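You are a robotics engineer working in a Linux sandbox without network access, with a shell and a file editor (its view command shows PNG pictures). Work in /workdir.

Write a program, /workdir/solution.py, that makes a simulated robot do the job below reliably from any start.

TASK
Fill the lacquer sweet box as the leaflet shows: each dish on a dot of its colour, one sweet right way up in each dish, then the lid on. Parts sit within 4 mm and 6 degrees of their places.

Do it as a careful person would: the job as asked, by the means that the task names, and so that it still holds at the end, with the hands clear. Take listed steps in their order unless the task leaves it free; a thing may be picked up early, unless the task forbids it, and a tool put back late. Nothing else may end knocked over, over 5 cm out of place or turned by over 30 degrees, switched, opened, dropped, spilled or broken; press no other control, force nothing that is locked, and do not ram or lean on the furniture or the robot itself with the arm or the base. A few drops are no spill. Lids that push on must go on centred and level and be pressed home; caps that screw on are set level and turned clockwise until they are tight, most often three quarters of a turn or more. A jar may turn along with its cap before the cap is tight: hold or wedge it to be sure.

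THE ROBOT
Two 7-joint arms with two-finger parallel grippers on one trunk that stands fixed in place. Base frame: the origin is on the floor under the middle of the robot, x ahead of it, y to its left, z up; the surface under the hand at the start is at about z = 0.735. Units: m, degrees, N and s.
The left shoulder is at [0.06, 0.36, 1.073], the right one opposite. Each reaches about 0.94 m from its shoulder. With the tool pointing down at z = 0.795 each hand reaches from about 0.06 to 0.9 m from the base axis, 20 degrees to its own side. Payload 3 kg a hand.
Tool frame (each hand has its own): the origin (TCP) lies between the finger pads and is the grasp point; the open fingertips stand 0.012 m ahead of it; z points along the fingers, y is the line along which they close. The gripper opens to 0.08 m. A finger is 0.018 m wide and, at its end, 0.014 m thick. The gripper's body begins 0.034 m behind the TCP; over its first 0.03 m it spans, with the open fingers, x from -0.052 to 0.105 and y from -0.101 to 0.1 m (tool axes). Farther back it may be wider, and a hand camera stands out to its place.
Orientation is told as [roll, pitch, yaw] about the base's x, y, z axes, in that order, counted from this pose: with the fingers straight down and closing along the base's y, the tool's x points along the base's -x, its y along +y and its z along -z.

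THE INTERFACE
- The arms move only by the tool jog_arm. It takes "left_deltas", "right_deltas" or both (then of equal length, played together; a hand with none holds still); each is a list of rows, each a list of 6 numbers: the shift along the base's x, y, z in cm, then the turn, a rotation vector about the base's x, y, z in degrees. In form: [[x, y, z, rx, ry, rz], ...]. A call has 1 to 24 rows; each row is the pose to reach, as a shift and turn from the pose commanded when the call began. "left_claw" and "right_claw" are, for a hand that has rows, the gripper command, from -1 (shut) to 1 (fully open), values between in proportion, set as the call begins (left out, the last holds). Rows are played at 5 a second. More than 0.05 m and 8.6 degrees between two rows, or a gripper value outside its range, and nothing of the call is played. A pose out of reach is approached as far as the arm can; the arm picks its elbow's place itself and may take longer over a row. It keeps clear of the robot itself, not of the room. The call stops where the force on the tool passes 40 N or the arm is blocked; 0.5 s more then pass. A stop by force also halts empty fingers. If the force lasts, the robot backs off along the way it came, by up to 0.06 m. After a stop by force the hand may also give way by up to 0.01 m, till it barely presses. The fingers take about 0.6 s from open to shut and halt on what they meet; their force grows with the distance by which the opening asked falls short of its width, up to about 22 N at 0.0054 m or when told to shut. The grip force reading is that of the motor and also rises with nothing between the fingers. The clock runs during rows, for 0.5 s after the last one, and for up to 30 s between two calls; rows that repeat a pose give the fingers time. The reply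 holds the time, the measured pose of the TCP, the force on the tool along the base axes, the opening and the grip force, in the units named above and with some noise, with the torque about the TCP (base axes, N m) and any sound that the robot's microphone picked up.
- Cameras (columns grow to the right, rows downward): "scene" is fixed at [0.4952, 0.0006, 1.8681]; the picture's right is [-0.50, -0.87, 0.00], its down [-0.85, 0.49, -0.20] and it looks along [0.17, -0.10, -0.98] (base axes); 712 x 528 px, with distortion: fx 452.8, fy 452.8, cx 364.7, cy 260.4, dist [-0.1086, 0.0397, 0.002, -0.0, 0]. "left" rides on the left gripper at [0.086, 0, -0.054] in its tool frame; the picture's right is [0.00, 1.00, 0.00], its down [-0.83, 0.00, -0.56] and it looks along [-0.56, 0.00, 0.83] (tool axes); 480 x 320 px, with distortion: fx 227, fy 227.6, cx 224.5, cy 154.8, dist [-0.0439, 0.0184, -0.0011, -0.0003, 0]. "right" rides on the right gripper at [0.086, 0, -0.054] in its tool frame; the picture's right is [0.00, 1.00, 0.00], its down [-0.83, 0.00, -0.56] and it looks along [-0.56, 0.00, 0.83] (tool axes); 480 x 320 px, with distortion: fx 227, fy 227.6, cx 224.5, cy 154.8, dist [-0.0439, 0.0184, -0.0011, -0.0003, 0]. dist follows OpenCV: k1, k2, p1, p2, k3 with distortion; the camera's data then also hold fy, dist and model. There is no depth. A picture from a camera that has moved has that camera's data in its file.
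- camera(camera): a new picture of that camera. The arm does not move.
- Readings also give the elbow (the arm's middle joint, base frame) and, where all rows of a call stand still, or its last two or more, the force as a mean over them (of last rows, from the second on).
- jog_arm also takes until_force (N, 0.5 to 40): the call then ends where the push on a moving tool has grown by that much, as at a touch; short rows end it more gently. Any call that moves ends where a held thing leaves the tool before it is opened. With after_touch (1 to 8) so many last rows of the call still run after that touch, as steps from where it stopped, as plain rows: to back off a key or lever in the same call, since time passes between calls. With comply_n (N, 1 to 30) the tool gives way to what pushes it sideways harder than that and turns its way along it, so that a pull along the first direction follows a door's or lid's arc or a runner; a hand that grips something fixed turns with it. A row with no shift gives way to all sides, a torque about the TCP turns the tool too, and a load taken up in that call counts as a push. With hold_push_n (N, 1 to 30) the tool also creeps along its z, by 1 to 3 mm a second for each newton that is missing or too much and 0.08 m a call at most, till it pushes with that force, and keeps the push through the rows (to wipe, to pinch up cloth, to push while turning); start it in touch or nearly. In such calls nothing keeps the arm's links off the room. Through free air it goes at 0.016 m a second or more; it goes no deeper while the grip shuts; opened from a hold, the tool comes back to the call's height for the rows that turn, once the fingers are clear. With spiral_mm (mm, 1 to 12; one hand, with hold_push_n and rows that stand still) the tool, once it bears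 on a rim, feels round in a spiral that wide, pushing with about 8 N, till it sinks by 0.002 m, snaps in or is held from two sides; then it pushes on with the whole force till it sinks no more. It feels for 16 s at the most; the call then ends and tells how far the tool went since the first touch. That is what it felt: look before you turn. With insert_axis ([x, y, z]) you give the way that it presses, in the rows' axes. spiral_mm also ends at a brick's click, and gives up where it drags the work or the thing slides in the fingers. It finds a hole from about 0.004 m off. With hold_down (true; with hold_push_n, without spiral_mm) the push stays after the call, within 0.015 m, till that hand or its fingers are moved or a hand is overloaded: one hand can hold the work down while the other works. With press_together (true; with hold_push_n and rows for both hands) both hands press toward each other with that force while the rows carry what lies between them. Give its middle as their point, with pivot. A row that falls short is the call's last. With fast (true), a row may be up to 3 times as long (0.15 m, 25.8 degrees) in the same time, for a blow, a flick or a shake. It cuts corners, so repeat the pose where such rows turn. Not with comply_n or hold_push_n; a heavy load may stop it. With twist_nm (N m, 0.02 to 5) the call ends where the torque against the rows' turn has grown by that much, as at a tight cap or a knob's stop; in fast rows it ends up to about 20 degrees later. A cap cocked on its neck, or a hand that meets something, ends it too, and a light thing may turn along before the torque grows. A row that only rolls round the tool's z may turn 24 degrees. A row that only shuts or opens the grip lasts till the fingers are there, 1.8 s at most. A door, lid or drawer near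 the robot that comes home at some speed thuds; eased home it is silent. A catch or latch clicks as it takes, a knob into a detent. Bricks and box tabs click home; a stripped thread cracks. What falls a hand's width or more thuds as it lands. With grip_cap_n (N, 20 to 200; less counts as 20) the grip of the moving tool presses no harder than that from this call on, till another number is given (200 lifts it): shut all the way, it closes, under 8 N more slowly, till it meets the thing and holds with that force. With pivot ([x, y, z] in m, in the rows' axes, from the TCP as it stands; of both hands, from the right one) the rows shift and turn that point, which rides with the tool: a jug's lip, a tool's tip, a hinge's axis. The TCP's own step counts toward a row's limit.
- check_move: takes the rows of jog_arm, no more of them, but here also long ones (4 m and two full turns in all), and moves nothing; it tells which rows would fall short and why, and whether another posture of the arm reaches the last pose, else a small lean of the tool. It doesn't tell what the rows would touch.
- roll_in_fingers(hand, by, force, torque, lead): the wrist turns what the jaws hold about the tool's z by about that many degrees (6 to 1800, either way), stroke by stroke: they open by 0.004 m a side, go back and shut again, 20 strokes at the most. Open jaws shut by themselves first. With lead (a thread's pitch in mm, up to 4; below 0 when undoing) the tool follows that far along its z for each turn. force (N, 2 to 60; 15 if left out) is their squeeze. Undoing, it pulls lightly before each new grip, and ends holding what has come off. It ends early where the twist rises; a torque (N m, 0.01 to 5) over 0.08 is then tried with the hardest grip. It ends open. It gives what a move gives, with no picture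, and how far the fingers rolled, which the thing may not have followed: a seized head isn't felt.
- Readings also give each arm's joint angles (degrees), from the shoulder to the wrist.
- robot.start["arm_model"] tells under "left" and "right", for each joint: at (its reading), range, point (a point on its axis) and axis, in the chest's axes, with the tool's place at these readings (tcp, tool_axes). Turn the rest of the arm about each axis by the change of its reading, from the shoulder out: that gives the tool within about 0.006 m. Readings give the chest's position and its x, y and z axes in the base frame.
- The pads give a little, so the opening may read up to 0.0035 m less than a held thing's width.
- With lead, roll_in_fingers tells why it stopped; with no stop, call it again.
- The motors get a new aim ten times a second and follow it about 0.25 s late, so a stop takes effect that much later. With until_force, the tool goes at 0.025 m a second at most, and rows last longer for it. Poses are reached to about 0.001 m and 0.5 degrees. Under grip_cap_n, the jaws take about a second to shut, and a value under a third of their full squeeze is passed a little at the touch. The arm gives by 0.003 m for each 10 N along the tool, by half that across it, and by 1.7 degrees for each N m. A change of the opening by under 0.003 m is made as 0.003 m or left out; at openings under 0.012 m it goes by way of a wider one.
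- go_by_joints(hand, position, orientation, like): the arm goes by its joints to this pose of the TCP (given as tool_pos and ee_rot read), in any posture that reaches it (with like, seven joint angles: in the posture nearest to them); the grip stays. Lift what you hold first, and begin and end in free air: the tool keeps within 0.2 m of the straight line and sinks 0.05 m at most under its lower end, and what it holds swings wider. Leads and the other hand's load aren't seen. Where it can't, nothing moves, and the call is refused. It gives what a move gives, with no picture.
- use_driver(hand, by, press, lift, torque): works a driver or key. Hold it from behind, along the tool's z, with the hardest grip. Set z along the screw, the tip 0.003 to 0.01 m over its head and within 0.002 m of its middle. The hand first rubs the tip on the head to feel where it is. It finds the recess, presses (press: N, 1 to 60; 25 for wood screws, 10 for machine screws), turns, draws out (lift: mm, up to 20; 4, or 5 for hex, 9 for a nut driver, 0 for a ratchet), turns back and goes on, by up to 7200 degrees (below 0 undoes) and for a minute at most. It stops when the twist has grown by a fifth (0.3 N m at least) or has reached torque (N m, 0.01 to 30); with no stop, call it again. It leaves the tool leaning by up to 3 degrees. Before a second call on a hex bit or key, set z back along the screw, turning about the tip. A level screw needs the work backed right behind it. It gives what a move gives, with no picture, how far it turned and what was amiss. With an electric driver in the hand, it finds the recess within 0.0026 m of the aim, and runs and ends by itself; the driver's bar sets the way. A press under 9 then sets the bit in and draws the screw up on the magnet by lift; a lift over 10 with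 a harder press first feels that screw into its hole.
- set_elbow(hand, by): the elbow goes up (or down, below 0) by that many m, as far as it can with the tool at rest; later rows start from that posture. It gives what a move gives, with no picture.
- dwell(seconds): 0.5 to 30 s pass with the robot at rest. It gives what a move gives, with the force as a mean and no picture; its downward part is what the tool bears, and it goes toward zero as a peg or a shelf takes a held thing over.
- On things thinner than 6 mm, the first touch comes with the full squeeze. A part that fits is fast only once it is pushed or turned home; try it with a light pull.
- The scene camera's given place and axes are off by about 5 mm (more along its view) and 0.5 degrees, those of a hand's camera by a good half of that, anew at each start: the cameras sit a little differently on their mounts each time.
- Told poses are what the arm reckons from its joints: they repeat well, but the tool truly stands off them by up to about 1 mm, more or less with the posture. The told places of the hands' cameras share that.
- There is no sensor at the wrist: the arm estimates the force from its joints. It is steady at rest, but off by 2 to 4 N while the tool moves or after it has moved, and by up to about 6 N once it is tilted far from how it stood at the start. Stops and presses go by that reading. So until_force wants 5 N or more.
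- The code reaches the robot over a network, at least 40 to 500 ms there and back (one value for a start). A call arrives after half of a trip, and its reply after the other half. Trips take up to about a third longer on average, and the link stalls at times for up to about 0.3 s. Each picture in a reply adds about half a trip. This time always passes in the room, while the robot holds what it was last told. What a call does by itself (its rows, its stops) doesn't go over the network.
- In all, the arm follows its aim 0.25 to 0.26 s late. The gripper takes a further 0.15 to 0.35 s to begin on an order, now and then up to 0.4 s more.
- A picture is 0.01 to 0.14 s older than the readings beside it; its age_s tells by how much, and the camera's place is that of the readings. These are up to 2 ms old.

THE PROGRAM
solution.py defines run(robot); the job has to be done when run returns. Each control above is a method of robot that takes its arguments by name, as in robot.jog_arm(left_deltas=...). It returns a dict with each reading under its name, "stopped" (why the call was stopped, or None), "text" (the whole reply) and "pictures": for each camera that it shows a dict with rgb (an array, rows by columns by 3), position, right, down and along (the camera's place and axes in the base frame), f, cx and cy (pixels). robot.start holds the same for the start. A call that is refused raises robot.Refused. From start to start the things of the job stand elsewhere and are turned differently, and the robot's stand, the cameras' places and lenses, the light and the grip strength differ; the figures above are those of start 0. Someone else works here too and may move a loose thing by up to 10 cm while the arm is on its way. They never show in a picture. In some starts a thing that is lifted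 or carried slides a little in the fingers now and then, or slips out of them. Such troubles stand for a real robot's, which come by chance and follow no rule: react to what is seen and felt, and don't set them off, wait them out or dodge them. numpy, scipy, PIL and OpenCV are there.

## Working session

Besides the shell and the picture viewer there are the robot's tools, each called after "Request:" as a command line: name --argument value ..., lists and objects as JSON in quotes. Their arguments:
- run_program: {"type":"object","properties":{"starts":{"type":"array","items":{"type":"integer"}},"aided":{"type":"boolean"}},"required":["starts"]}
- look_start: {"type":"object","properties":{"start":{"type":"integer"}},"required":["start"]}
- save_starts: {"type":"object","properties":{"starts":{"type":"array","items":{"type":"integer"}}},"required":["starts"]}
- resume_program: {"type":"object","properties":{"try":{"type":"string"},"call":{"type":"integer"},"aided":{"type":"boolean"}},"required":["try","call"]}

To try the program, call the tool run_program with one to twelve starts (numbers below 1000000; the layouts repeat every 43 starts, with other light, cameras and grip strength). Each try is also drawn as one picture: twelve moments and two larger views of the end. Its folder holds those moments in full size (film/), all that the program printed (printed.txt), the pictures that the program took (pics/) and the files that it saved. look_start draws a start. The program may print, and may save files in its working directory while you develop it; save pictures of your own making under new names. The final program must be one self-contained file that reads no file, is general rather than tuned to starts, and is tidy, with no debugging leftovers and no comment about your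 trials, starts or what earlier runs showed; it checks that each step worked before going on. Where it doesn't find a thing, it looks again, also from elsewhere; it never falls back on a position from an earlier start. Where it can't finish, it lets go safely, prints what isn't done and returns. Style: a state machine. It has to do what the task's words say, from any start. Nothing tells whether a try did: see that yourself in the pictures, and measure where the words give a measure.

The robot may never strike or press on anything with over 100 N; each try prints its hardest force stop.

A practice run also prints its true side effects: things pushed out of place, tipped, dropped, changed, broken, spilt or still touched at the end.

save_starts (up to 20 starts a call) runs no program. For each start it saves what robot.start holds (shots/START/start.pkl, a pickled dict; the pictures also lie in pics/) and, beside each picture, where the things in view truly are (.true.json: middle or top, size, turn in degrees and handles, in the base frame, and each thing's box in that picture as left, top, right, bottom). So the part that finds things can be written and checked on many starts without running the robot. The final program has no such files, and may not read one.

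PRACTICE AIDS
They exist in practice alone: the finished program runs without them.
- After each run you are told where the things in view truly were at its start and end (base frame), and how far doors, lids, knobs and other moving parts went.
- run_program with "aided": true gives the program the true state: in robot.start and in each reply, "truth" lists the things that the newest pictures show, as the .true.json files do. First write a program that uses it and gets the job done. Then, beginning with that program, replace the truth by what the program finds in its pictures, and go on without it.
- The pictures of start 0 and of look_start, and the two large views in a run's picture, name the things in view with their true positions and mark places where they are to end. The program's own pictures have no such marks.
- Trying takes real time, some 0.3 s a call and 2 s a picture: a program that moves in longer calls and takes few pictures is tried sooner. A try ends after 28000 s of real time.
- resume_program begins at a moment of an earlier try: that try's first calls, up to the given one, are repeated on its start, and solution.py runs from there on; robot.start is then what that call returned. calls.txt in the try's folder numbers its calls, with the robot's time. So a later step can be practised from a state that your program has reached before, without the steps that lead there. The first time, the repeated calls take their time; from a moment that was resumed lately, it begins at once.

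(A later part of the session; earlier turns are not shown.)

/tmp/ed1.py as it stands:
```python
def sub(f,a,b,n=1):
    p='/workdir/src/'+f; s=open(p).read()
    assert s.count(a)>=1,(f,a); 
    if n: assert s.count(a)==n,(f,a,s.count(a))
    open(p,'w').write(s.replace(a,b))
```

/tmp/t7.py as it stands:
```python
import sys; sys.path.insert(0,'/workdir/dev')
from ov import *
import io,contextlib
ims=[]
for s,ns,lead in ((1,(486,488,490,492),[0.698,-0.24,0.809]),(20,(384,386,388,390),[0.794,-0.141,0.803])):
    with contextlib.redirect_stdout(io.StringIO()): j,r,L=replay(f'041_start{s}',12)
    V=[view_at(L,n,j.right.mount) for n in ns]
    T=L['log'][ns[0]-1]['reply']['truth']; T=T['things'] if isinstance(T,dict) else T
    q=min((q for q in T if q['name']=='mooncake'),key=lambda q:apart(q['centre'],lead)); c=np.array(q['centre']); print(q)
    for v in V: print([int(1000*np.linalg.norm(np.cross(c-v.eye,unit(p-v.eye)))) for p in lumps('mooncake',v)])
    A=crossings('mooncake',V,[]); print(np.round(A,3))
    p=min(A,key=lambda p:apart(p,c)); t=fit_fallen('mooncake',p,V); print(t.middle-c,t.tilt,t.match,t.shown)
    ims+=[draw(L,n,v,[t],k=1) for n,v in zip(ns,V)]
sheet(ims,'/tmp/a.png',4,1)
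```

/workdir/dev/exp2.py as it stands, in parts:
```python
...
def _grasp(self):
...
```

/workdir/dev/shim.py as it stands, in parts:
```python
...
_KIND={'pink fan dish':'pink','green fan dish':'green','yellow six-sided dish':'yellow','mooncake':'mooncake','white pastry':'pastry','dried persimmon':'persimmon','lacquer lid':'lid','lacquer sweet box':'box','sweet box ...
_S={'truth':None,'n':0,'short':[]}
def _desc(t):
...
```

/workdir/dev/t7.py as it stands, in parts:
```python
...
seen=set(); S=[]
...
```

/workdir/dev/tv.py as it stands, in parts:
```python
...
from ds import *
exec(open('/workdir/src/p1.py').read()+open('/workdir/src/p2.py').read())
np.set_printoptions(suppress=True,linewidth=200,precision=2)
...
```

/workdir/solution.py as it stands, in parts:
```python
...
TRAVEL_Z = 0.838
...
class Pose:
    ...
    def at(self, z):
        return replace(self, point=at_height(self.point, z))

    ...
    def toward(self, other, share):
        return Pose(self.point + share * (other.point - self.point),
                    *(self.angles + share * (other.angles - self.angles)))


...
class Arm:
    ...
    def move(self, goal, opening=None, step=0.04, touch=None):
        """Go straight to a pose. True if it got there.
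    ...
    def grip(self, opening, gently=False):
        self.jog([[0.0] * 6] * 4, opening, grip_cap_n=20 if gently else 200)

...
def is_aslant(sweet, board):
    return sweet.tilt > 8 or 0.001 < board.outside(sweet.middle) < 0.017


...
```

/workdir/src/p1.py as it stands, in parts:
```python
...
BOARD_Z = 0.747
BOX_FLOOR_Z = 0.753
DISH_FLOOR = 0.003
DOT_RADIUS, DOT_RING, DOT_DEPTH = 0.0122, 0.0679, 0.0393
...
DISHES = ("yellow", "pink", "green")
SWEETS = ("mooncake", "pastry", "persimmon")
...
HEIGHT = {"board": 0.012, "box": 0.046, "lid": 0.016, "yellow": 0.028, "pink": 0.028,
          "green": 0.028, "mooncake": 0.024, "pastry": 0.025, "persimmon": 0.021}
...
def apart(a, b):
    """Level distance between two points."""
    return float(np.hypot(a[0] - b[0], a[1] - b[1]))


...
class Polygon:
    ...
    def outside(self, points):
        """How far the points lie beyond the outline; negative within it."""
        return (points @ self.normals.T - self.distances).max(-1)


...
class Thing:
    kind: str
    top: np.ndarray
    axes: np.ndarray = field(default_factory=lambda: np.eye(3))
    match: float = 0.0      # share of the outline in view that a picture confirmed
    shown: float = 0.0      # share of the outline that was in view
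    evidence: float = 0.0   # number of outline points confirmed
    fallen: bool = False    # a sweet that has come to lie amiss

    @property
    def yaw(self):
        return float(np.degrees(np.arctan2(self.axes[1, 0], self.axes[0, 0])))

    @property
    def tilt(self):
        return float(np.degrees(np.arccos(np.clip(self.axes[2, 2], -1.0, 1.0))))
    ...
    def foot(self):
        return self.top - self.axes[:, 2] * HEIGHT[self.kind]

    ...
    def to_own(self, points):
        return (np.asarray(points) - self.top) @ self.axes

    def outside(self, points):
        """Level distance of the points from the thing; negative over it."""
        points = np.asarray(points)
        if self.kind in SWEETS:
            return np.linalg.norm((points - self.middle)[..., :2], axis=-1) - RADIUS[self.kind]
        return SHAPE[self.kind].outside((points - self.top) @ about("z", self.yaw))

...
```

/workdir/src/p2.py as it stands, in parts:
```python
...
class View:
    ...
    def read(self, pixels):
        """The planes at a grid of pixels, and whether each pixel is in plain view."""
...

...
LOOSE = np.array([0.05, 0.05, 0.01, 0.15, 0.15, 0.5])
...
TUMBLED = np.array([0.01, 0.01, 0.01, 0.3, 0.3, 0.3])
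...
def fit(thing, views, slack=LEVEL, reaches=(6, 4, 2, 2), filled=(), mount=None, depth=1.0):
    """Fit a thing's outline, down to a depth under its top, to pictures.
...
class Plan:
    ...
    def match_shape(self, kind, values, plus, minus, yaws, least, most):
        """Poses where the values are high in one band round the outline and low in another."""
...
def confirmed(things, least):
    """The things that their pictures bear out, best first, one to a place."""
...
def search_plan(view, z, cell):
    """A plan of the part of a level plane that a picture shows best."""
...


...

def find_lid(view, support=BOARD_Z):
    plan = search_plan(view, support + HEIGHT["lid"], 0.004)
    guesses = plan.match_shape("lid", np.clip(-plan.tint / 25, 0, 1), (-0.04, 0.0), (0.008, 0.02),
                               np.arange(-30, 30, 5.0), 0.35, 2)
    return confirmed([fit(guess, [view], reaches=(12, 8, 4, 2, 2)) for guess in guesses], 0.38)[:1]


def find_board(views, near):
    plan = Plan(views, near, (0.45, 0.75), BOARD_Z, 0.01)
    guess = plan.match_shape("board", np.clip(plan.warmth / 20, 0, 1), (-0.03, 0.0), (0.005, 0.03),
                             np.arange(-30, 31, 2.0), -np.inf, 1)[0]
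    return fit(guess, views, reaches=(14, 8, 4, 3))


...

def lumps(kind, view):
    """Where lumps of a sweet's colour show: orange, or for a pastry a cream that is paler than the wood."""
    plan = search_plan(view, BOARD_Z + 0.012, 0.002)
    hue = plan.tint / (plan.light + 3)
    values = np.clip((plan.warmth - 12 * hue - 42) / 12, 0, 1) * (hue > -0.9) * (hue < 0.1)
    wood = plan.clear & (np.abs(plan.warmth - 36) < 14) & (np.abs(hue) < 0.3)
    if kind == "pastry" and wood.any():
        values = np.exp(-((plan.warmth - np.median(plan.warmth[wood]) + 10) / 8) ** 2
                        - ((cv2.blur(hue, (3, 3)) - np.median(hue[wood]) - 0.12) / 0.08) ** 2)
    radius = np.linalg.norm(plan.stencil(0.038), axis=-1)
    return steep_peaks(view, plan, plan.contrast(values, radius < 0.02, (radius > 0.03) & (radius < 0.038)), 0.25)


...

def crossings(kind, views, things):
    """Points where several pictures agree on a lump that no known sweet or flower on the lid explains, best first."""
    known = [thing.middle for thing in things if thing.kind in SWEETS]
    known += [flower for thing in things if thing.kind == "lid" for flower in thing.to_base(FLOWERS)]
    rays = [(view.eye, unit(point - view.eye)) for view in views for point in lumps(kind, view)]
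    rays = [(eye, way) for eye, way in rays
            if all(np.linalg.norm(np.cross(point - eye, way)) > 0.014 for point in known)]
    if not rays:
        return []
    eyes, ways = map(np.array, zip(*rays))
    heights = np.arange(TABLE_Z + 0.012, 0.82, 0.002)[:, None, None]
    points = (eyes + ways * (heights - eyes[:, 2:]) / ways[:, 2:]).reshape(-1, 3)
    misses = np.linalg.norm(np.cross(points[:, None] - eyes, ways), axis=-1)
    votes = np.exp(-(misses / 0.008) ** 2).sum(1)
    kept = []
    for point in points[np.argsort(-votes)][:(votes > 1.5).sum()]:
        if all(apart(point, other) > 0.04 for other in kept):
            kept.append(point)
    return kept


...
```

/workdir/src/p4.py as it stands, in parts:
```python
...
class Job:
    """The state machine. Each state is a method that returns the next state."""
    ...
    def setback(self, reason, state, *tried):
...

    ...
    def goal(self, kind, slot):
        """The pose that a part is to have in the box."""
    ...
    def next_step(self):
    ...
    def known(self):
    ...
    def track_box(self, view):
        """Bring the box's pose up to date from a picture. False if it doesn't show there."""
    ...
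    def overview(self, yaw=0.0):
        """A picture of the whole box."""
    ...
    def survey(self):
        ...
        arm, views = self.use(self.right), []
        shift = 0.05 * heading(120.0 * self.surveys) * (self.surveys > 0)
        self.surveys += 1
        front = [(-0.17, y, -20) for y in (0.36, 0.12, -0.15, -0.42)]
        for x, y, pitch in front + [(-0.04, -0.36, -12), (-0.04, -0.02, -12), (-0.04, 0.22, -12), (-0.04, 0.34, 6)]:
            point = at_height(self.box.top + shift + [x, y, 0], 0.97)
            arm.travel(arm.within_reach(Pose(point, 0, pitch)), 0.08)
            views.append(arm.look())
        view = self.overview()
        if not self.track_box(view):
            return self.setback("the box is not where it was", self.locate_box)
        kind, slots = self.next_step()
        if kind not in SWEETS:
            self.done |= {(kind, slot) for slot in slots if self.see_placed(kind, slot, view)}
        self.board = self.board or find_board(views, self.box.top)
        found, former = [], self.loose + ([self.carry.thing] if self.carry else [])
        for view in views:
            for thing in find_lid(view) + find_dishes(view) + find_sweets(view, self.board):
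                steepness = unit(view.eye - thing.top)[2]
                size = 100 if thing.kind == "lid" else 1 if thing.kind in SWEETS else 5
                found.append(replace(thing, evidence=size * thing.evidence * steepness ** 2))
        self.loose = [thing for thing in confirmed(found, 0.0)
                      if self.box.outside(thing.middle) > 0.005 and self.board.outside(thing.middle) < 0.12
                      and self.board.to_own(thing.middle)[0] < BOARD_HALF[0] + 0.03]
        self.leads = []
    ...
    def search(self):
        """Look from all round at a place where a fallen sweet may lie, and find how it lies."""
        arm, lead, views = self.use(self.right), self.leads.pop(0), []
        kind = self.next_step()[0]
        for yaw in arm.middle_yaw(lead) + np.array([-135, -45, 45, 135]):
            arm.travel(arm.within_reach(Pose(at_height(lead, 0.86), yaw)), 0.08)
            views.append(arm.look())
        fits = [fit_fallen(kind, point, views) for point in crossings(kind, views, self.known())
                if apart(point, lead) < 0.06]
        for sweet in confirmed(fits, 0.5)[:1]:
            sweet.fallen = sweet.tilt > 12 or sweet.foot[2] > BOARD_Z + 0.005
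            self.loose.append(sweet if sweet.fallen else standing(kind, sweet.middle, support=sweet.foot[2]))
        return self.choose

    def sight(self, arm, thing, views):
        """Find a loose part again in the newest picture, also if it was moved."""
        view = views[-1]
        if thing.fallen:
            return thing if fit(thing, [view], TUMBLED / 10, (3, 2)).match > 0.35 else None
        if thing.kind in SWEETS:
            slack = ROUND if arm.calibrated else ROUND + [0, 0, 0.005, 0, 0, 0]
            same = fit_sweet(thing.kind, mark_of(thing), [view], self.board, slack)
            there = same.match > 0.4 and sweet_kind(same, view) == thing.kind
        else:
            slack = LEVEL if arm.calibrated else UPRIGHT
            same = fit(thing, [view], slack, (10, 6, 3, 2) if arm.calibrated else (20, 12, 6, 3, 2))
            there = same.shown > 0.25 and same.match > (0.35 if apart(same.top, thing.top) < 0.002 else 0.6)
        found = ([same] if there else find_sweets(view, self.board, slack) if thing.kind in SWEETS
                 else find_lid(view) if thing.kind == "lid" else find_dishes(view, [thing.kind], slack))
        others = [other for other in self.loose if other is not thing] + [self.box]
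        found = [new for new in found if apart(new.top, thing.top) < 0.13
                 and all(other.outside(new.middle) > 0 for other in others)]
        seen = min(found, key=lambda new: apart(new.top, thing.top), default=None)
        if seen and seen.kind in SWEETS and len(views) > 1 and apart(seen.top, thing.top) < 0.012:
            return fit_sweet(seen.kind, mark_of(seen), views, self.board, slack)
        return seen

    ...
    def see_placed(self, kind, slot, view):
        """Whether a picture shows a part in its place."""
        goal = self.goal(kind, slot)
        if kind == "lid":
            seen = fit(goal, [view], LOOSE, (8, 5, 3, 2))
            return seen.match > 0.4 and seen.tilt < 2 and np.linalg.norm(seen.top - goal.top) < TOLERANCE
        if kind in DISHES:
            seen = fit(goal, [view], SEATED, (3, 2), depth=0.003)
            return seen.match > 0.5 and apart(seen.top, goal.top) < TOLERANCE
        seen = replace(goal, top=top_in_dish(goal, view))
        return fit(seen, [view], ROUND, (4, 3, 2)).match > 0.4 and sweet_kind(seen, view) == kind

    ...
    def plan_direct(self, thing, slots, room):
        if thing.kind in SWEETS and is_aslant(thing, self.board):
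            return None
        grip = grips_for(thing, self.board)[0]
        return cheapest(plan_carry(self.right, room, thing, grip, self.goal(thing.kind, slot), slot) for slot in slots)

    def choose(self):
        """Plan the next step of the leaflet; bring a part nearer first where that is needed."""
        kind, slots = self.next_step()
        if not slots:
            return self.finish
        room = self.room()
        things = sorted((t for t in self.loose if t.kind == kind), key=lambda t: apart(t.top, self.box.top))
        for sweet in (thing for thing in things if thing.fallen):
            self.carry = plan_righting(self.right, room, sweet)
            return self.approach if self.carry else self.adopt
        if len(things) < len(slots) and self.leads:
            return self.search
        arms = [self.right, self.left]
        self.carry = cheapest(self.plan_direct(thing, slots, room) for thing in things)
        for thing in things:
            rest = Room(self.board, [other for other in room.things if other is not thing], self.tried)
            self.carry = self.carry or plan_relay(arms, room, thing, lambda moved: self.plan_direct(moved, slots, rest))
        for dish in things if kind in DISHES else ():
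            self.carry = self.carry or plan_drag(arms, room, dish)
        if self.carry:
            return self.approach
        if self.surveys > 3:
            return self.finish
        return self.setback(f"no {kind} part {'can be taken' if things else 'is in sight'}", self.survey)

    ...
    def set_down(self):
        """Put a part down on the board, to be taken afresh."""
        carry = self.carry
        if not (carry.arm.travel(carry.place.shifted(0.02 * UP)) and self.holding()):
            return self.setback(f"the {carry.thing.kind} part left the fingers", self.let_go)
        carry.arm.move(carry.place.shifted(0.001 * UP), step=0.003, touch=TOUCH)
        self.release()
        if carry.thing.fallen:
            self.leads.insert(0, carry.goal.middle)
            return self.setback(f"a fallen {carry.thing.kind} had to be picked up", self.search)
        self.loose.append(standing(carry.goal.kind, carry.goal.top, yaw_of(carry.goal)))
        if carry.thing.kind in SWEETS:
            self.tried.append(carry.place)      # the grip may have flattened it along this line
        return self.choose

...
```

View /tmp/a.png

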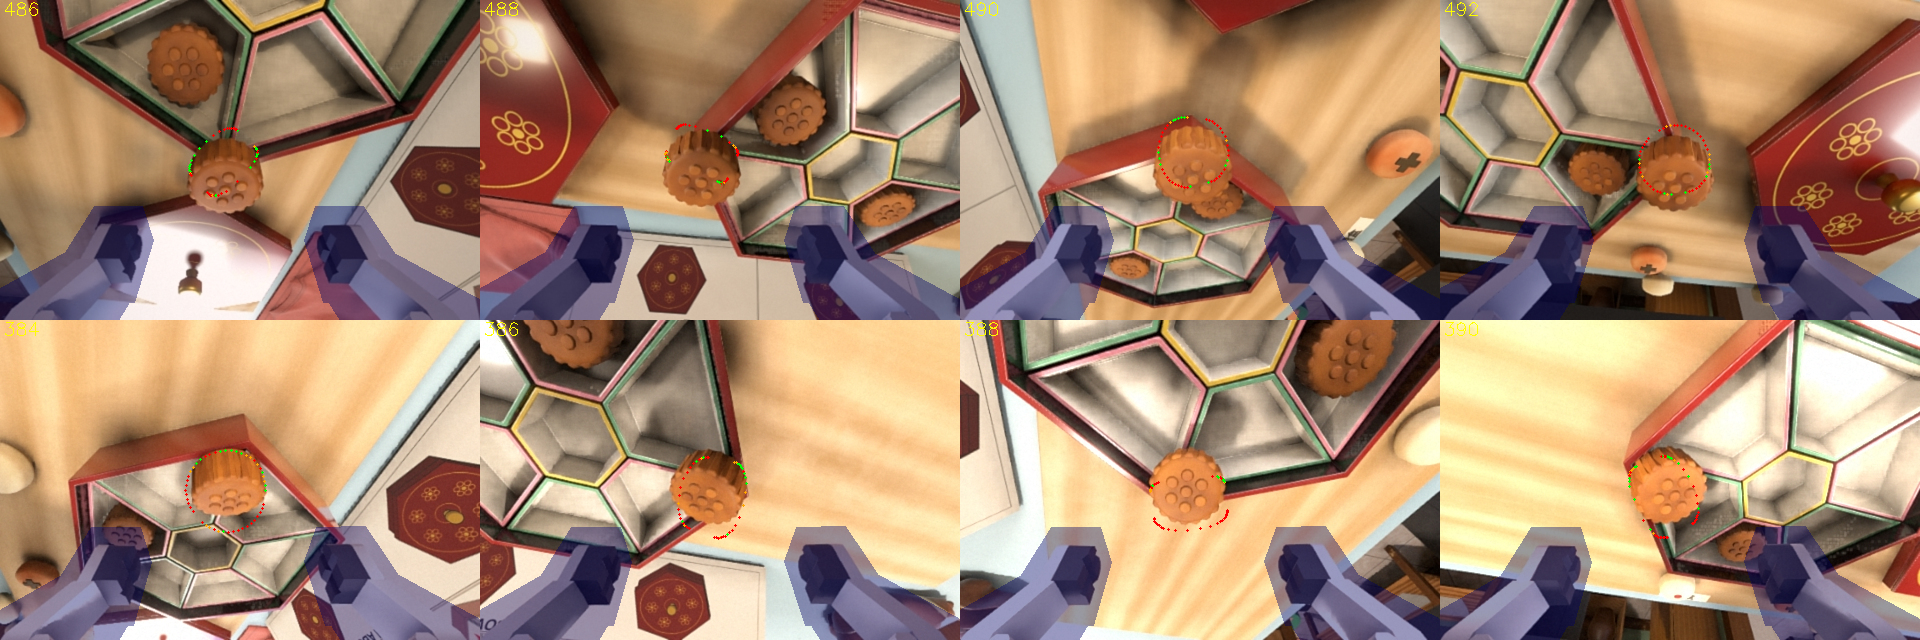

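```bash
cd /workdir/dev && cat > /tmp/e.py <<'EOF'
exec(open('/tmp/ed1.py').read())
sub('p2.py','''def lumps(kind, view):''','''def lumps(kind, view, z=SWEET_Z):''')
sub('p2.py','''    plan = search_plan(view, BOARD_Z + 0.012, 0.002)
    hue =''','''    plan = search_plan(view, z, 0.002)
    hue =''')
sub('p2.py','def crossings(kind, views, things):','def crossings(kind, views, things, z=SWEET_Z):')
sub('p2.py','for point in lumps(kind, view)]','for point in lumps(kind, view, z)]')
sub('p1.py','''BOX_FLOOR_Z = 0.753
''','''SWEET_Z = 0.759                     # the middle of a sweet on the board
BOX_FLOOR_Z = 0.753
''')
sub('p4.py','''for point in crossings(kind, views, self.known())
''','''for point in crossings(kind, views, self.known(), lead[2])
''')
s=open('/workdir/src/p2.py').read()
old=s[s.index('def find_lid('):s.index('def find_board(')]
new='''def lid_guesses(view, support):
    plan = search_plan(view, support + HEIGHT["lid"], 0.004)
    return plan.match_shape("lid", np.clip(-plan.tint / 25, 0, 1), (-0.04, 0.0), (0.008, 0.02),
                            np.arange(-30, 30, 5.0), 0.35, 2)


def find_lid(view):
    return confirmed([fit(guess, [view], reaches=(12, 8, 4, 2, 2)) for guess in lid_guesses(view, BOARD_Z)], 0.38)[:1]


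def find_fallen_lid(views, box):
    """The lid where it lies on the box or leans on it, or None."""
    fits = [fit(guess, [view], LOOSE, (20, 14, 8, 4, 2, 2)) for view in views for rise in (0.02, 0.04)
            for guess in lid_guesses(view, BOARD_Z + rise) if box.outside(guess.top) < 0.13]
    for lid in confirmed(fits, 0.45)[:1]:
        lid = fit(lid, views, LOOSE, (4, 3, 2))
        return replace(lid, fallen=True) if lid.foot[2] > BOARD_Z + 0.008 else None
    return None


'''
open('/workdir/src/p2.py','w').write(s.replace(old,new))
sub('p4.py','''        view = self.overview()
        if not self.track_box(view):
            return self.setback("the box is not where it was", self.locate_box)
        kind, slots = self.next_step()
''','''        view = self.overview()
        kind, slots = self.next_step()
        lid = kind == "lid" and find_fallen_lid(views + [view], self.box)
        if lid:
            self.loose, self.newest = [lid], ("lid", 0)
            return self.inspect if self.see_placed("lid", 0, view) else self.choose
        if not self.track_box(view):
            return self.setback("the box is not where it was", self.locate_box)
''')
sub('p4.py','''        if kind not in SWEETS:
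            self.done |=''','''        if kind in DISHES:
            self.done |=''')
sub('p4.py','''            return thing if fit(thing, [view], TUMBLED / 10, (3, 2)).match > 0.35 else None
''','''            seen = fit(thing, [view], TUMBLED / 10, (3, 2))
            return thing if seen.match > 0.35 else None
''')
sub('p4.py','''        if thing.kind in SWEETS and is_aslant(thing, self.board):
''','''        if thing.fallen or (thing.kind in SWEETS and is_aslant(thing, self.board)):
''')
sub('p4.py','''for thing in things if thing.fallen):''','''for thing in things if thing.fallen and kind in SWEETS):''')
sub('p4.py','''            self.leads.insert(0, carry.goal.middle)
            return self.setback(f"a fallen {carry.thing.kind} had to be picked up", self.search)
''','''            self.leads.insert(0, carry.goal.middle)
            look = self.search if carry.thing.kind in SWEETS else self.survey
            return self.setback(f"a fallen {carry.thing.kind} had to be picked up", look)
''')
sub('p4.py','''            seen = fit(thing, [view], TUMBLED / 10, (3, 2))
            return thing if seen.match > 0.35 else None
''','''            return thing if fit(thing, [view], TUMBLED / 10, (3, 2)).match > 0.35 else None
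''')
sub('p1.py','# a sweet that has come to lie amiss','# a part that has come to lie amiss')
EOF
python /tmp/e.py; cat > stresslid.py <<'EOF'


_rng=np.random.default_rng(); _grasp=Job.grasp; _S['drops']=0; _init=Job.__init__
def __init__(self,robot):
    _init(self,robot); self.steps={'lid':[0]}
Job.__init__=__init__
def grasp(self):
    c=self.carry; t=c.thing; r=_grasp(self)
    if r!=self.put_lid or _S['drops']>=5: return r
    _S['drops']+=1; self.setbacks=0; self.surveys=0; self.tried=[]
    arm=c.arm; goal=c.place.at(TRAVEL_Z); d=apart(goal.point,arm.pose.point)
    pose=arm.pose.toward(goal,max(0,1-_rng.choice([_rng.uniform(0.003,0.03),_rng.uniform(0.03,0.24),_rng.uniform(0.03,0.24)])/d))
    arm.move(pose); arm.grip(0.06); arm.grip(c.grip.closed); arm.look()
    for x in _S['truth']:
        if _KIND.get(x['name'])=='lid': print('DROP lid',np.round(self.box.to_own(x['centre'])[:2],3).tolist(),x['centre'][2],x['tilt'],'call',_S['n'])
    return r
Job.grasp=grasp
_ffl=find_fallen_lid
def find_fallen_lid(views,box):
    r=_ffl(views,box); print("   fallen ['"+_desc(r)); return r
EOF
cd /workdir; cat src/p[1-9].py dev/shim.py dev/stresslid.py > solution.py; python -c "import ast;ast.parse(open('/workdir/solution.py').read())"; cd dev; sed -i "s/crossings('mooncake',V,\[\])/crossings('mooncake',V,[],lead[2])/" /tmp/t7.py; python /tmp/t7.py | grep -E "^\[ ?-?0\.  "
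```

```text
(no output)
```

Request:
run_program --starts '[1,5,12,22,36,41]' --aided true

```text
start 1: the program ran to its end; ended at 526 s after 266 calls; force stops 0; side effects: none; picture: runs/042_start1/film.png
truly, at the start (base frame, m): pink fan dish middle [0.756, 0.242, 0.761], turned -90.0 degrees; mooncake middle [0.522, -0.324, 0.759], turned -90.0 degrees; green fan dish middle [0.756, 0.054, 0.761], turned -12.0 degrees; white pastry middle [0.456, -0.273, 0.754], turned 85.0 degrees; pink fan dish middle [0.651, 0.1, 0.761], turned -90.0 degrees; mooncake middle [0.531, -0.591, 0.755], turned -178.0 degrees; green fan dish middle [0.651, 0.242, 0.761], turned -90.0 degrees; white pastry middle [0.483, -0.108, 0.759], turned 132.0 degrees; pink fan dish middle [0.552, 0.3, 0.761], turned -114.0 degrees; mooncake middle [0.459, -0.183, 0.755], turned 113.0 degrees; green fan dish middle [0.553, 0.121, 0.761], turned -87.0 degrees; white pastry middle [0.451, -0.442, 0.753], turned -104.0 degrees; yellow six-sided dish middle [0.518, -0.025, 0.761], turned -90.0 degrees; dried persimmon middle [0.522, -0.251, 0.757], turned -90.0 degrees; lacquer lid middle [0.692, -0.435, 0.768], turned -90.0 degrees; sweet box board middle [0.64, -0.13, 0.741], turned -90.0 degrees
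truly, at the end (base frame, m): pink fan dish middle [0.756, 0.242, 0.761], turned -90.0 degrees; mooncake middle [0.519, -0.323, 0.759], turned -88.0 degrees; green fan dish middle [0.756, 0.054, 0.761], turned -12.0 degrees; white pastry middle [0.456, -0.273, 0.754], turned 85.0 degrees; pink fan dish middle [0.651, 0.1, 0.761], turned -90.0 degrees; mooncake middle [0.531, -0.591, 0.755], turned -177.0 degrees; green fan dish middle [0.651, 0.242, 0.761], turned -90.0 degrees; white pastry middle [0.483, -0.108, 0.759], turned 132.0 degrees; pink fan dish middle [0.552, 0.3, 0.761], turned -114.0 degrees; mooncake middle [0.459, -0.183, 0.755], turned 113.0 degrees; green fan dish middle [0.553, 0.121, 0.761], turned -87.0 degrees; white pastry middle [0.451, -0.442, 0.753], turned -104.0 degrees; yellow six-sided dish middle [0.518, -0.025, 0.761], turned -90.0 degrees; dried persimmon middle [0.519, -0.249, 0.757], turned -91.0 degrees; lacquer lid middle [0.608, -0.371, 0.781], turned -92.0 degrees; nine-dot tile middle [0.398, 0.56, 0.74], turned 0.0 degrees
calls 266 clock 526.3 cpu 77 8 ['not done: 1 x lid']

start 5: the program ran to its end; ended at 553 s after 322 calls; force stops 0; side effects: none; picture: runs/042_start5/film.png
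truly, at the start (base frame, m): pink fan dish middle [0.856, 0.192, 0.761], turned -90.0 degrees; mooncake middle [0.563, -0.39, 0.757], turned 91.0 degrees; green fan dish middle [0.856, 0.05, 0.761], turned -90.0 degrees; white pastry middle [0.622, -0.155, 0.759], turned -90.0 degrees; pink fan dish middle [0.751, 0.05, 0.761], turned -90.0 degrees; mooncake middle [0.584, -0.625, 0.759], turned 60.0 degrees; green fan dish middle [0.751, 0.192, 0.761], turned -90.0 degrees; white pastry middle [0.634, -0.371, 0.759], turned 80.0 degrees; pink fan dish middle [0.648, 0.24, 0.761], turned 79.0 degrees; mooncake middle [0.559, -0.222, 0.755], turned 107.0 degrees; green fan dish middle [0.646, 0.05, 0.761], turned -90.0 degrees; white pastry middle [0.573, -0.518, 0.759], turned 145.0 degrees; yellow six-sided dish middle [0.618, -0.075, 0.761], turned -90.0 degrees; dried persimmon middle [0.622, -0.301, 0.757], turned -90.0 degrees; lacquer lid middle [0.792, -0.485, 0.768], turned -90.0 degrees; sweet box board middle [0.74, -0.18, 0.741], turned -90.0 degrees
truly, at the end (base frame, m): pink fan dish middle [0.856, 0.192, 0.761], turned -90.0 degrees; mooncake middle [0.563, -0.39, 0.757], turned 91.0 degrees; green fan dish middle [0.856, 0.05, 0.761], turned -90.0 degrees; white pastry middle [0.622, -0.155, 0.759], turned -90.0 degrees; pink fan dish middle [0.751, 0.05, 0.761], turned -90.0 degrees; mooncake middle [0.584, -0.625, 0.759], turned 60.0 degrees; green fan dish middle [0.751, 0.192, 0.761], turned -90.0 degrees; white pastry middle [0.632, -0.367, 0.759], turned 80.0 degrees; pink fan dish middle [0.648, 0.24, 0.761], turned 79.0 degrees; mooncake middle [0.558, -0.222, 0.755], turned 107.0 degrees; green fan dish middle [0.646, 0.05, 0.761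], turned -90.0 degrees; white pastry middle [0.573, -0.518, 0.759], turned 145.0 degrees; yellow six-sided dish middle [0.618, -0.075, 0.761], turned -90.0 degrees; dried persimmon middle [0.622, -0.301, 0.757], turned -90.0 degrees; lacquer lid middle [0.797, -0.18, 0.803], turned -30.0 degrees; eight-dot tile middle [0.467, 0.51, 0.74], turned 0.0 degrees
calls 322 clock 553.2 cpu 109 8 []

start 12: the program ran to its end; ended at 488 s after 267 calls; force stops 0; side effects: none; picture: runs/042_start12/film.png
truly, at the start (base frame, m): pink fan dish middle [0.856, 0.242, 0.761], turned -90.0 degrees; mooncake middle [0.6, -0.299, 0.759], turned -1.0 degrees; green fan dish middle [0.856, 0.1, 0.761], turned -90.0 degrees; white pastry middle [0.559, 0.148, 0.755], turned 112.0 degrees; pink fan dish middle [0.751, 0.1, 0.761], turned -90.0 degrees; mooncake middle [0.58, -0.593, 0.754], turned 35.0 degrees; green fan dish middle [0.751, 0.242, 0.761], turned -90.0 degrees; white pastry middle [0.552, -0.392, 0.753], turned 94.0 degrees; pink fan dish middle [0.629, 0.278, 0.761], turned 157.0 degrees; mooncake middle [0.631, -0.141, 0.759], turned 145.0 degrees; green fan dish middle [0.646, 0.1, 0.761], turned -90.0 degrees; white pastry middle [0.622, -0.47, 0.759], turned -90.0 degrees; yellow six-sided dish middle [0.618, -0.025, 0.761], turned -90.0 degrees; dried persimmon middle [0.553, -0.186, 0.751], turned 178.0 degrees; lacquer lid middle [0.792, -0.435, 0.768], turned -90.0 degrees; sweet box board middle [0.74, -0.13, 0.741], turned -90.0 degrees
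truly, at the end (base frame, m): pink fan dish middle [0.856, 0.242, 0.761], turned -90.0 degrees; mooncake middle [0.596, -0.299, 0.759], turned 0.0 degrees; green fan dish middle [0.856, 0.1, 0.761], turned -90.0 degrees; white pastry middle [0.559, 0.148, 0.755], turned 112.0 degrees; pink fan dish middle [0.751, 0.1, 0.761], turned -90.0 degrees; mooncake middle [0.58, -0.594, 0.754], turned 35.0 degrees; green fan dish middle [0.751, 0.242, 0.761], turned -90.0 degrees; white pastry middle [0.552, -0.392, 0.753], turned 94.0 degrees; pink fan dish middle [0.629, 0.278, 0.761], turned 157.0 degrees; mooncake middle [0.631, -0.141, 0.759], turned 145.0 degrees; green fan dish middle [0.646, 0.1, 0.761], turned -90.0 degrees; white pastry middle [0.622, -0.47, 0.759], turned -90.0 degrees; yellow six-sided dish middle [0.618, -0.025, 0.761], turned -90.0 degrees; dried persimmon middle [0.553, -0.186, 0.751], turned 178.0 degrees; lacquer lid middle [0.709, -0.34, 0.78], turned -90.0 degrees; eight-dot tile middle [0.467, 0.56, 0.74], turned 0.0 degrees
calls 267 clock 488.1 cpu 78 7 ['not done: 1 x lid']

start 22: the program ran to its end; ended at 1234 s after 766 calls; force stops 0; side effects: none; picture: runs/042_start22/film.png
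truly, at the start (base frame, m): pink fan dish middle [0.756, 0.242, 0.761], turned -90.0 degrees; mooncake middle [0.545, -0.381, 0.759], turned -104.0 degrees; green fan dish middle [0.756, 0.1, 0.761], turned -90.0 degrees; white pastry middle [0.496, -0.13, 0.759], turned -165.0 degrees; pink fan dish middle [0.651, 0.1, 0.761], turned -90.0 degrees; mooncake middle [0.548, -0.463, 0.759], turned 92.0 degrees; green fan dish middle [0.665, 0.277, 0.761], turned -106.0 degrees; white pastry middle [0.46, -0.405, 0.755], turned 167.0 degrees; pink fan dish middle [0.522, 0.314, 0.761], turned 82.0 degrees; mooncake middle [0.453, -0.227, 0.754], turned 178.0 degrees; green fan dish middle [0.525, 0.131, 0.761], turned -96.0 degrees; white pastry middle [0.519, -0.631, 0.747], turned -50.0 degrees; yellow six-sided dish middle [0.518, -0.025, 0.761], turned -90.0 degrees; dried persimmon middle [0.522, -0.251, 0.757], turned -90.0 degrees; lacquer lid middle [0.692, -0.435, 0.768], turned -90.0 degrees; sweet box board middle [0.64, -0.13, 0.741], turned -90.0 degrees
truly, at the end (base frame, m): pink fan dish middle [0.756, 0.242, 0.761], turned -90.0 degrees; mooncake middle [0.537, -0.374, 0.759], turned -103.0 degrees; green fan dish middle [0.756, 0.1, 0.761], turned -90.0 degrees; white pastry middle [0.496, -0.13, 0.759], turned -165.0 degrees; pink fan dish middle [0.651, 0.1, 0.761], turned -90.0 degrees; mooncake middle [0.548, -0.463, 0.759], turned 92.0 degrees; green fan dish middle [0.665, 0.277, 0.761], turned -106.0 degrees; white pastry middle [0.46, -0.405, 0.755], turned 168.0 degrees; pink fan dish middle [0.522, 0.314, 0.761], turned 82.0 degrees; mooncake middle [0.453, -0.227, 0.753], turned 178.0 degrees; green fan dish middle [0.525, 0.131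, 0.761], turned -96.0 degrees; white pastry middle [0.519, -0.631, 0.747], turned -50.0 degrees; yellow six-sided dish middle [0.518, -0.025, 0.761], turned -90.0 degrees; dried persimmon middle [0.522, -0.251, 0.757], turned -90.0 degrees; lacquer lid middle [0.669, -0.368, 0.781], turned -72.0 degrees; nine-dot tile middle [0.398, 0.56, 0.74], turned 0.0 degrees
calls 766 clock 1233.7 cpu 88 24 ['not done: 1 x lid']

start 36: the program ran to its end; ended at 457 s after 265 calls; force stops 0; side effects: none; picture: runs/042_start36/film.png
truly, at the start (base frame, m): pink fan dish middle [0.856, 0.242, 0.761], turned -90.0 degrees; mooncake middle [0.622, -0.324, 0.759], turned -90.0 degrees; green fan dish middle [0.856, 0.1, 0.761], turned -90.0 degrees; white pastry middle [0.618, -0.163, 0.759], turned -159.0 degrees; pink fan dish middle [0.751, 0.1, 0.761], turned -90.0 degrees; mooncake middle [0.645, -0.546, 0.759], turned 170.0 degrees; green fan dish middle [0.734, 0.271, 0.761], turned 70.0 degrees; white pastry middle [0.622, -0.397, 0.759], turned -90.0 degrees; pink fan dish middle [0.63, 0.241, 0.761], turned 101.0 degrees; mooncake middle [0.56, -0.247, 0.755], turned -90.0 degrees; green fan dish middle [0.646, 0.1, 0.761], turned -90.0 degrees; white pastry middle [0.551, -0.44, 0.753], turned 104.0 degrees; yellow six-sided dish middle [0.618, -0.025, 0.761], turned -90.0 degrees; dried persimmon middle [0.652, -0.254, 0.757], turned 86.0 degrees; lacquer lid middle [0.792, -0.435, 0.768], turned -90.0 degrees; sweet box board middle [0.74, -0.13, 0.741], turned -90.0 degrees
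truly, at the end (base frame, m): pink fan dish middle [0.856, 0.242, 0.761], turned -90.0 degrees; mooncake middle [0.622, -0.324, 0.759], turned -90.0 degrees; green fan dish middle [0.856, 0.1, 0.761], turned -90.0 degrees; white pastry middle [0.618, -0.163, 0.759], turned -159.0 degrees; pink fan dish middle [0.751, 0.1, 0.761], turned -90.0 degrees; mooncake middle [0.645, -0.546, 0.759], turned 170.0 degrees; green fan dish middle [0.734, 0.271, 0.761], turned 70.0 degrees; white pastry middle [0.622, -0.397, 0.759], turned -90.0 degrees; pink fan dish middle [0.63, 0.241, 0.761], turned 101.0 degrees; mooncake middle [0.559, -0.247, 0.755], turned -90.0 degrees; green fan dish middle [0.646, 0.1, 0.761], turned -90.0 degrees; white pastry middle [0.551, -0.44, 0.753], turned 104.0 degrees; yellow six-sided dish middle [0.618, -0.025, 0.761], turned -90.0 degrees; dried persimmon middle [0.652, -0.254, 0.757], turned 86.0 degrees; lacquer lid middle [0.797, -0.131, 0.803], turned -90.0 degrees; nine-dot tile middle [0.498, 0.56, 0.74], turned 0.0 degrees
calls 265 clock 456.6 cpu 105 6 []

start 41: the program ran to its end; ended at 643 s after 356 calls; force stops 1, the hardest at 40 N; side effects: none; picture: runs/042_start41/film.png
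truly, at the start (base frame, m): pink fan dish middle [0.756, 0.292, 0.761], turned -90.0 degrees; mooncake middle [0.46, -0.262, 0.755], turned -173.0 degrees; green fan dish middle [0.756, 0.15, 0.761], turned -90.0 degrees; white pastry middle [0.458, 0.235, 0.754], turned 131.0 degrees; pink fan dish middle [0.651, 0.15, 0.761], turned -90.0 degrees; mooncake middle [0.563, -0.554, 0.747], turned -179.0 degrees; green fan dish middle [0.651, 0.292, 0.761], turned -90.0 degrees; white pastry middle [0.48, -0.367, 0.759], turned -57.0 degrees; pink fan dish middle [0.534, 0.36, 0.761], turned 17.0 degrees; mooncake middle [0.503, -0.112, 0.759], turned 0.0 degrees; green fan dish middle [0.546, 0.15, 0.761], turned -90.0 degrees; white pastry middle [0.488, -0.579, 0.747], turned 110.0 degrees; yellow six-sided dish middle [0.518, 0.025, 0.761], turned -90.0 degrees; dried persimmon middle [0.537, -0.224, 0.757], turned 171.0 degrees; lacquer lid middle [0.692, -0.385, 0.768], turned -90.0 degrees; sweet box board middle [0.64, -0.08, 0.741], turned -90.0 degrees
truly, at the end (base frame, m): pink fan dish middle [0.756, 0.292, 0.761], turned -90.0 degrees; mooncake middle [0.46, -0.262, 0.755], turned -173.0 degrees; green fan dish middle [0.756, 0.15, 0.761], turned -90.0 degrees; white pastry middle [0.457, 0.235, 0.754], turned 131.0 degrees; pink fan dish middle [0.651, 0.15, 0.761], turned -90.0 degrees; mooncake middle [0.563, -0.554, 0.747], turned -179.0 degrees; green fan dish middle [0.651, 0.292, 0.761], turned -90.0 degrees; white pastry middle [0.48, -0.367, 0.759], turned -57.0 degrees; pink fan dish middle [0.534, 0.36, 0.761], turned 17.0 degrees; mooncake middle [0.503, -0.112, 0.759], turned 0.0 degrees; green fan dish middle [0.546, 0.15, 0.761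], turned -90.0 degrees; white pastry middle [0.488, -0.579, 0.747], turned 110.0 degrees; yellow six-sided dish middle [0.518, 0.025, 0.761], turned -90.0 degrees; dried persimmon middle [0.537, -0.224, 0.757], turned 171.0 degrees; lacquer lid middle [0.697, -0.081, 0.803], turned -90.0 degrees; nine-dot tile middle [0.398, 0.61, 0.74], turned 0.0 degrees
calls 356 clock 642.5 cpu 124 9 []
```

```bash
cd /workdir; ls; ls runs | tail -20; cat build.sh; wc -l src/*.py; cat dev/drops.sh
```

```text
build.sh
dev
pics
runs
shots
solution.py
src
start0
040_start27
040_start33
040_start5
040_start8
041_start1
041_start14
041_start20
041_start22
041_start27
041_start33
041_start36
041_start41
041_start5
041_start8
042_start1
042_start12
042_start22
042_start36
042_start41
042_start5
#!/bin/bash
cd /workdir
if [ "$1" = final ]; then cat src/p[1-9].py > solution.py; else cat src/p[1-9].py dev/shim.py > solution.py; fi
python -c "import ast;ast.parse(open('/workdir/solution.py').read())" && wc -l solution.py
  155 src/p1.py
  516 src/p2.py
  507 src/p3.py
  507 src/p4.py
 1685 total
#!/bin/bash
# compact story of the drops in a run
for f in "$@"; do echo "=== $f"; grep -E "^DROP|^setback|fallen \['|^not as|not done|plan .* hook" $f/out.txt | grep -v "don't show together" | sed -E "s/setback: //; s/   fallen \['[a-z]+ \[[^]]*\] yaw [-0-9.]+/F/; s/ sh [0-9.]+ \| true \[[0-9.]+, [-0-9.]+, / z/; s/ yaw [-0-9.]+//; s/ err.*//; s/a fallen [a-z]+ had to be picked up/PICKED/; s/   plan (.*) hook.*/HOOK \1/; s/ part / /" | awk '/^DROP/{printf "\n"} {printf "%s; ", $0} END{print ""}'; done
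```

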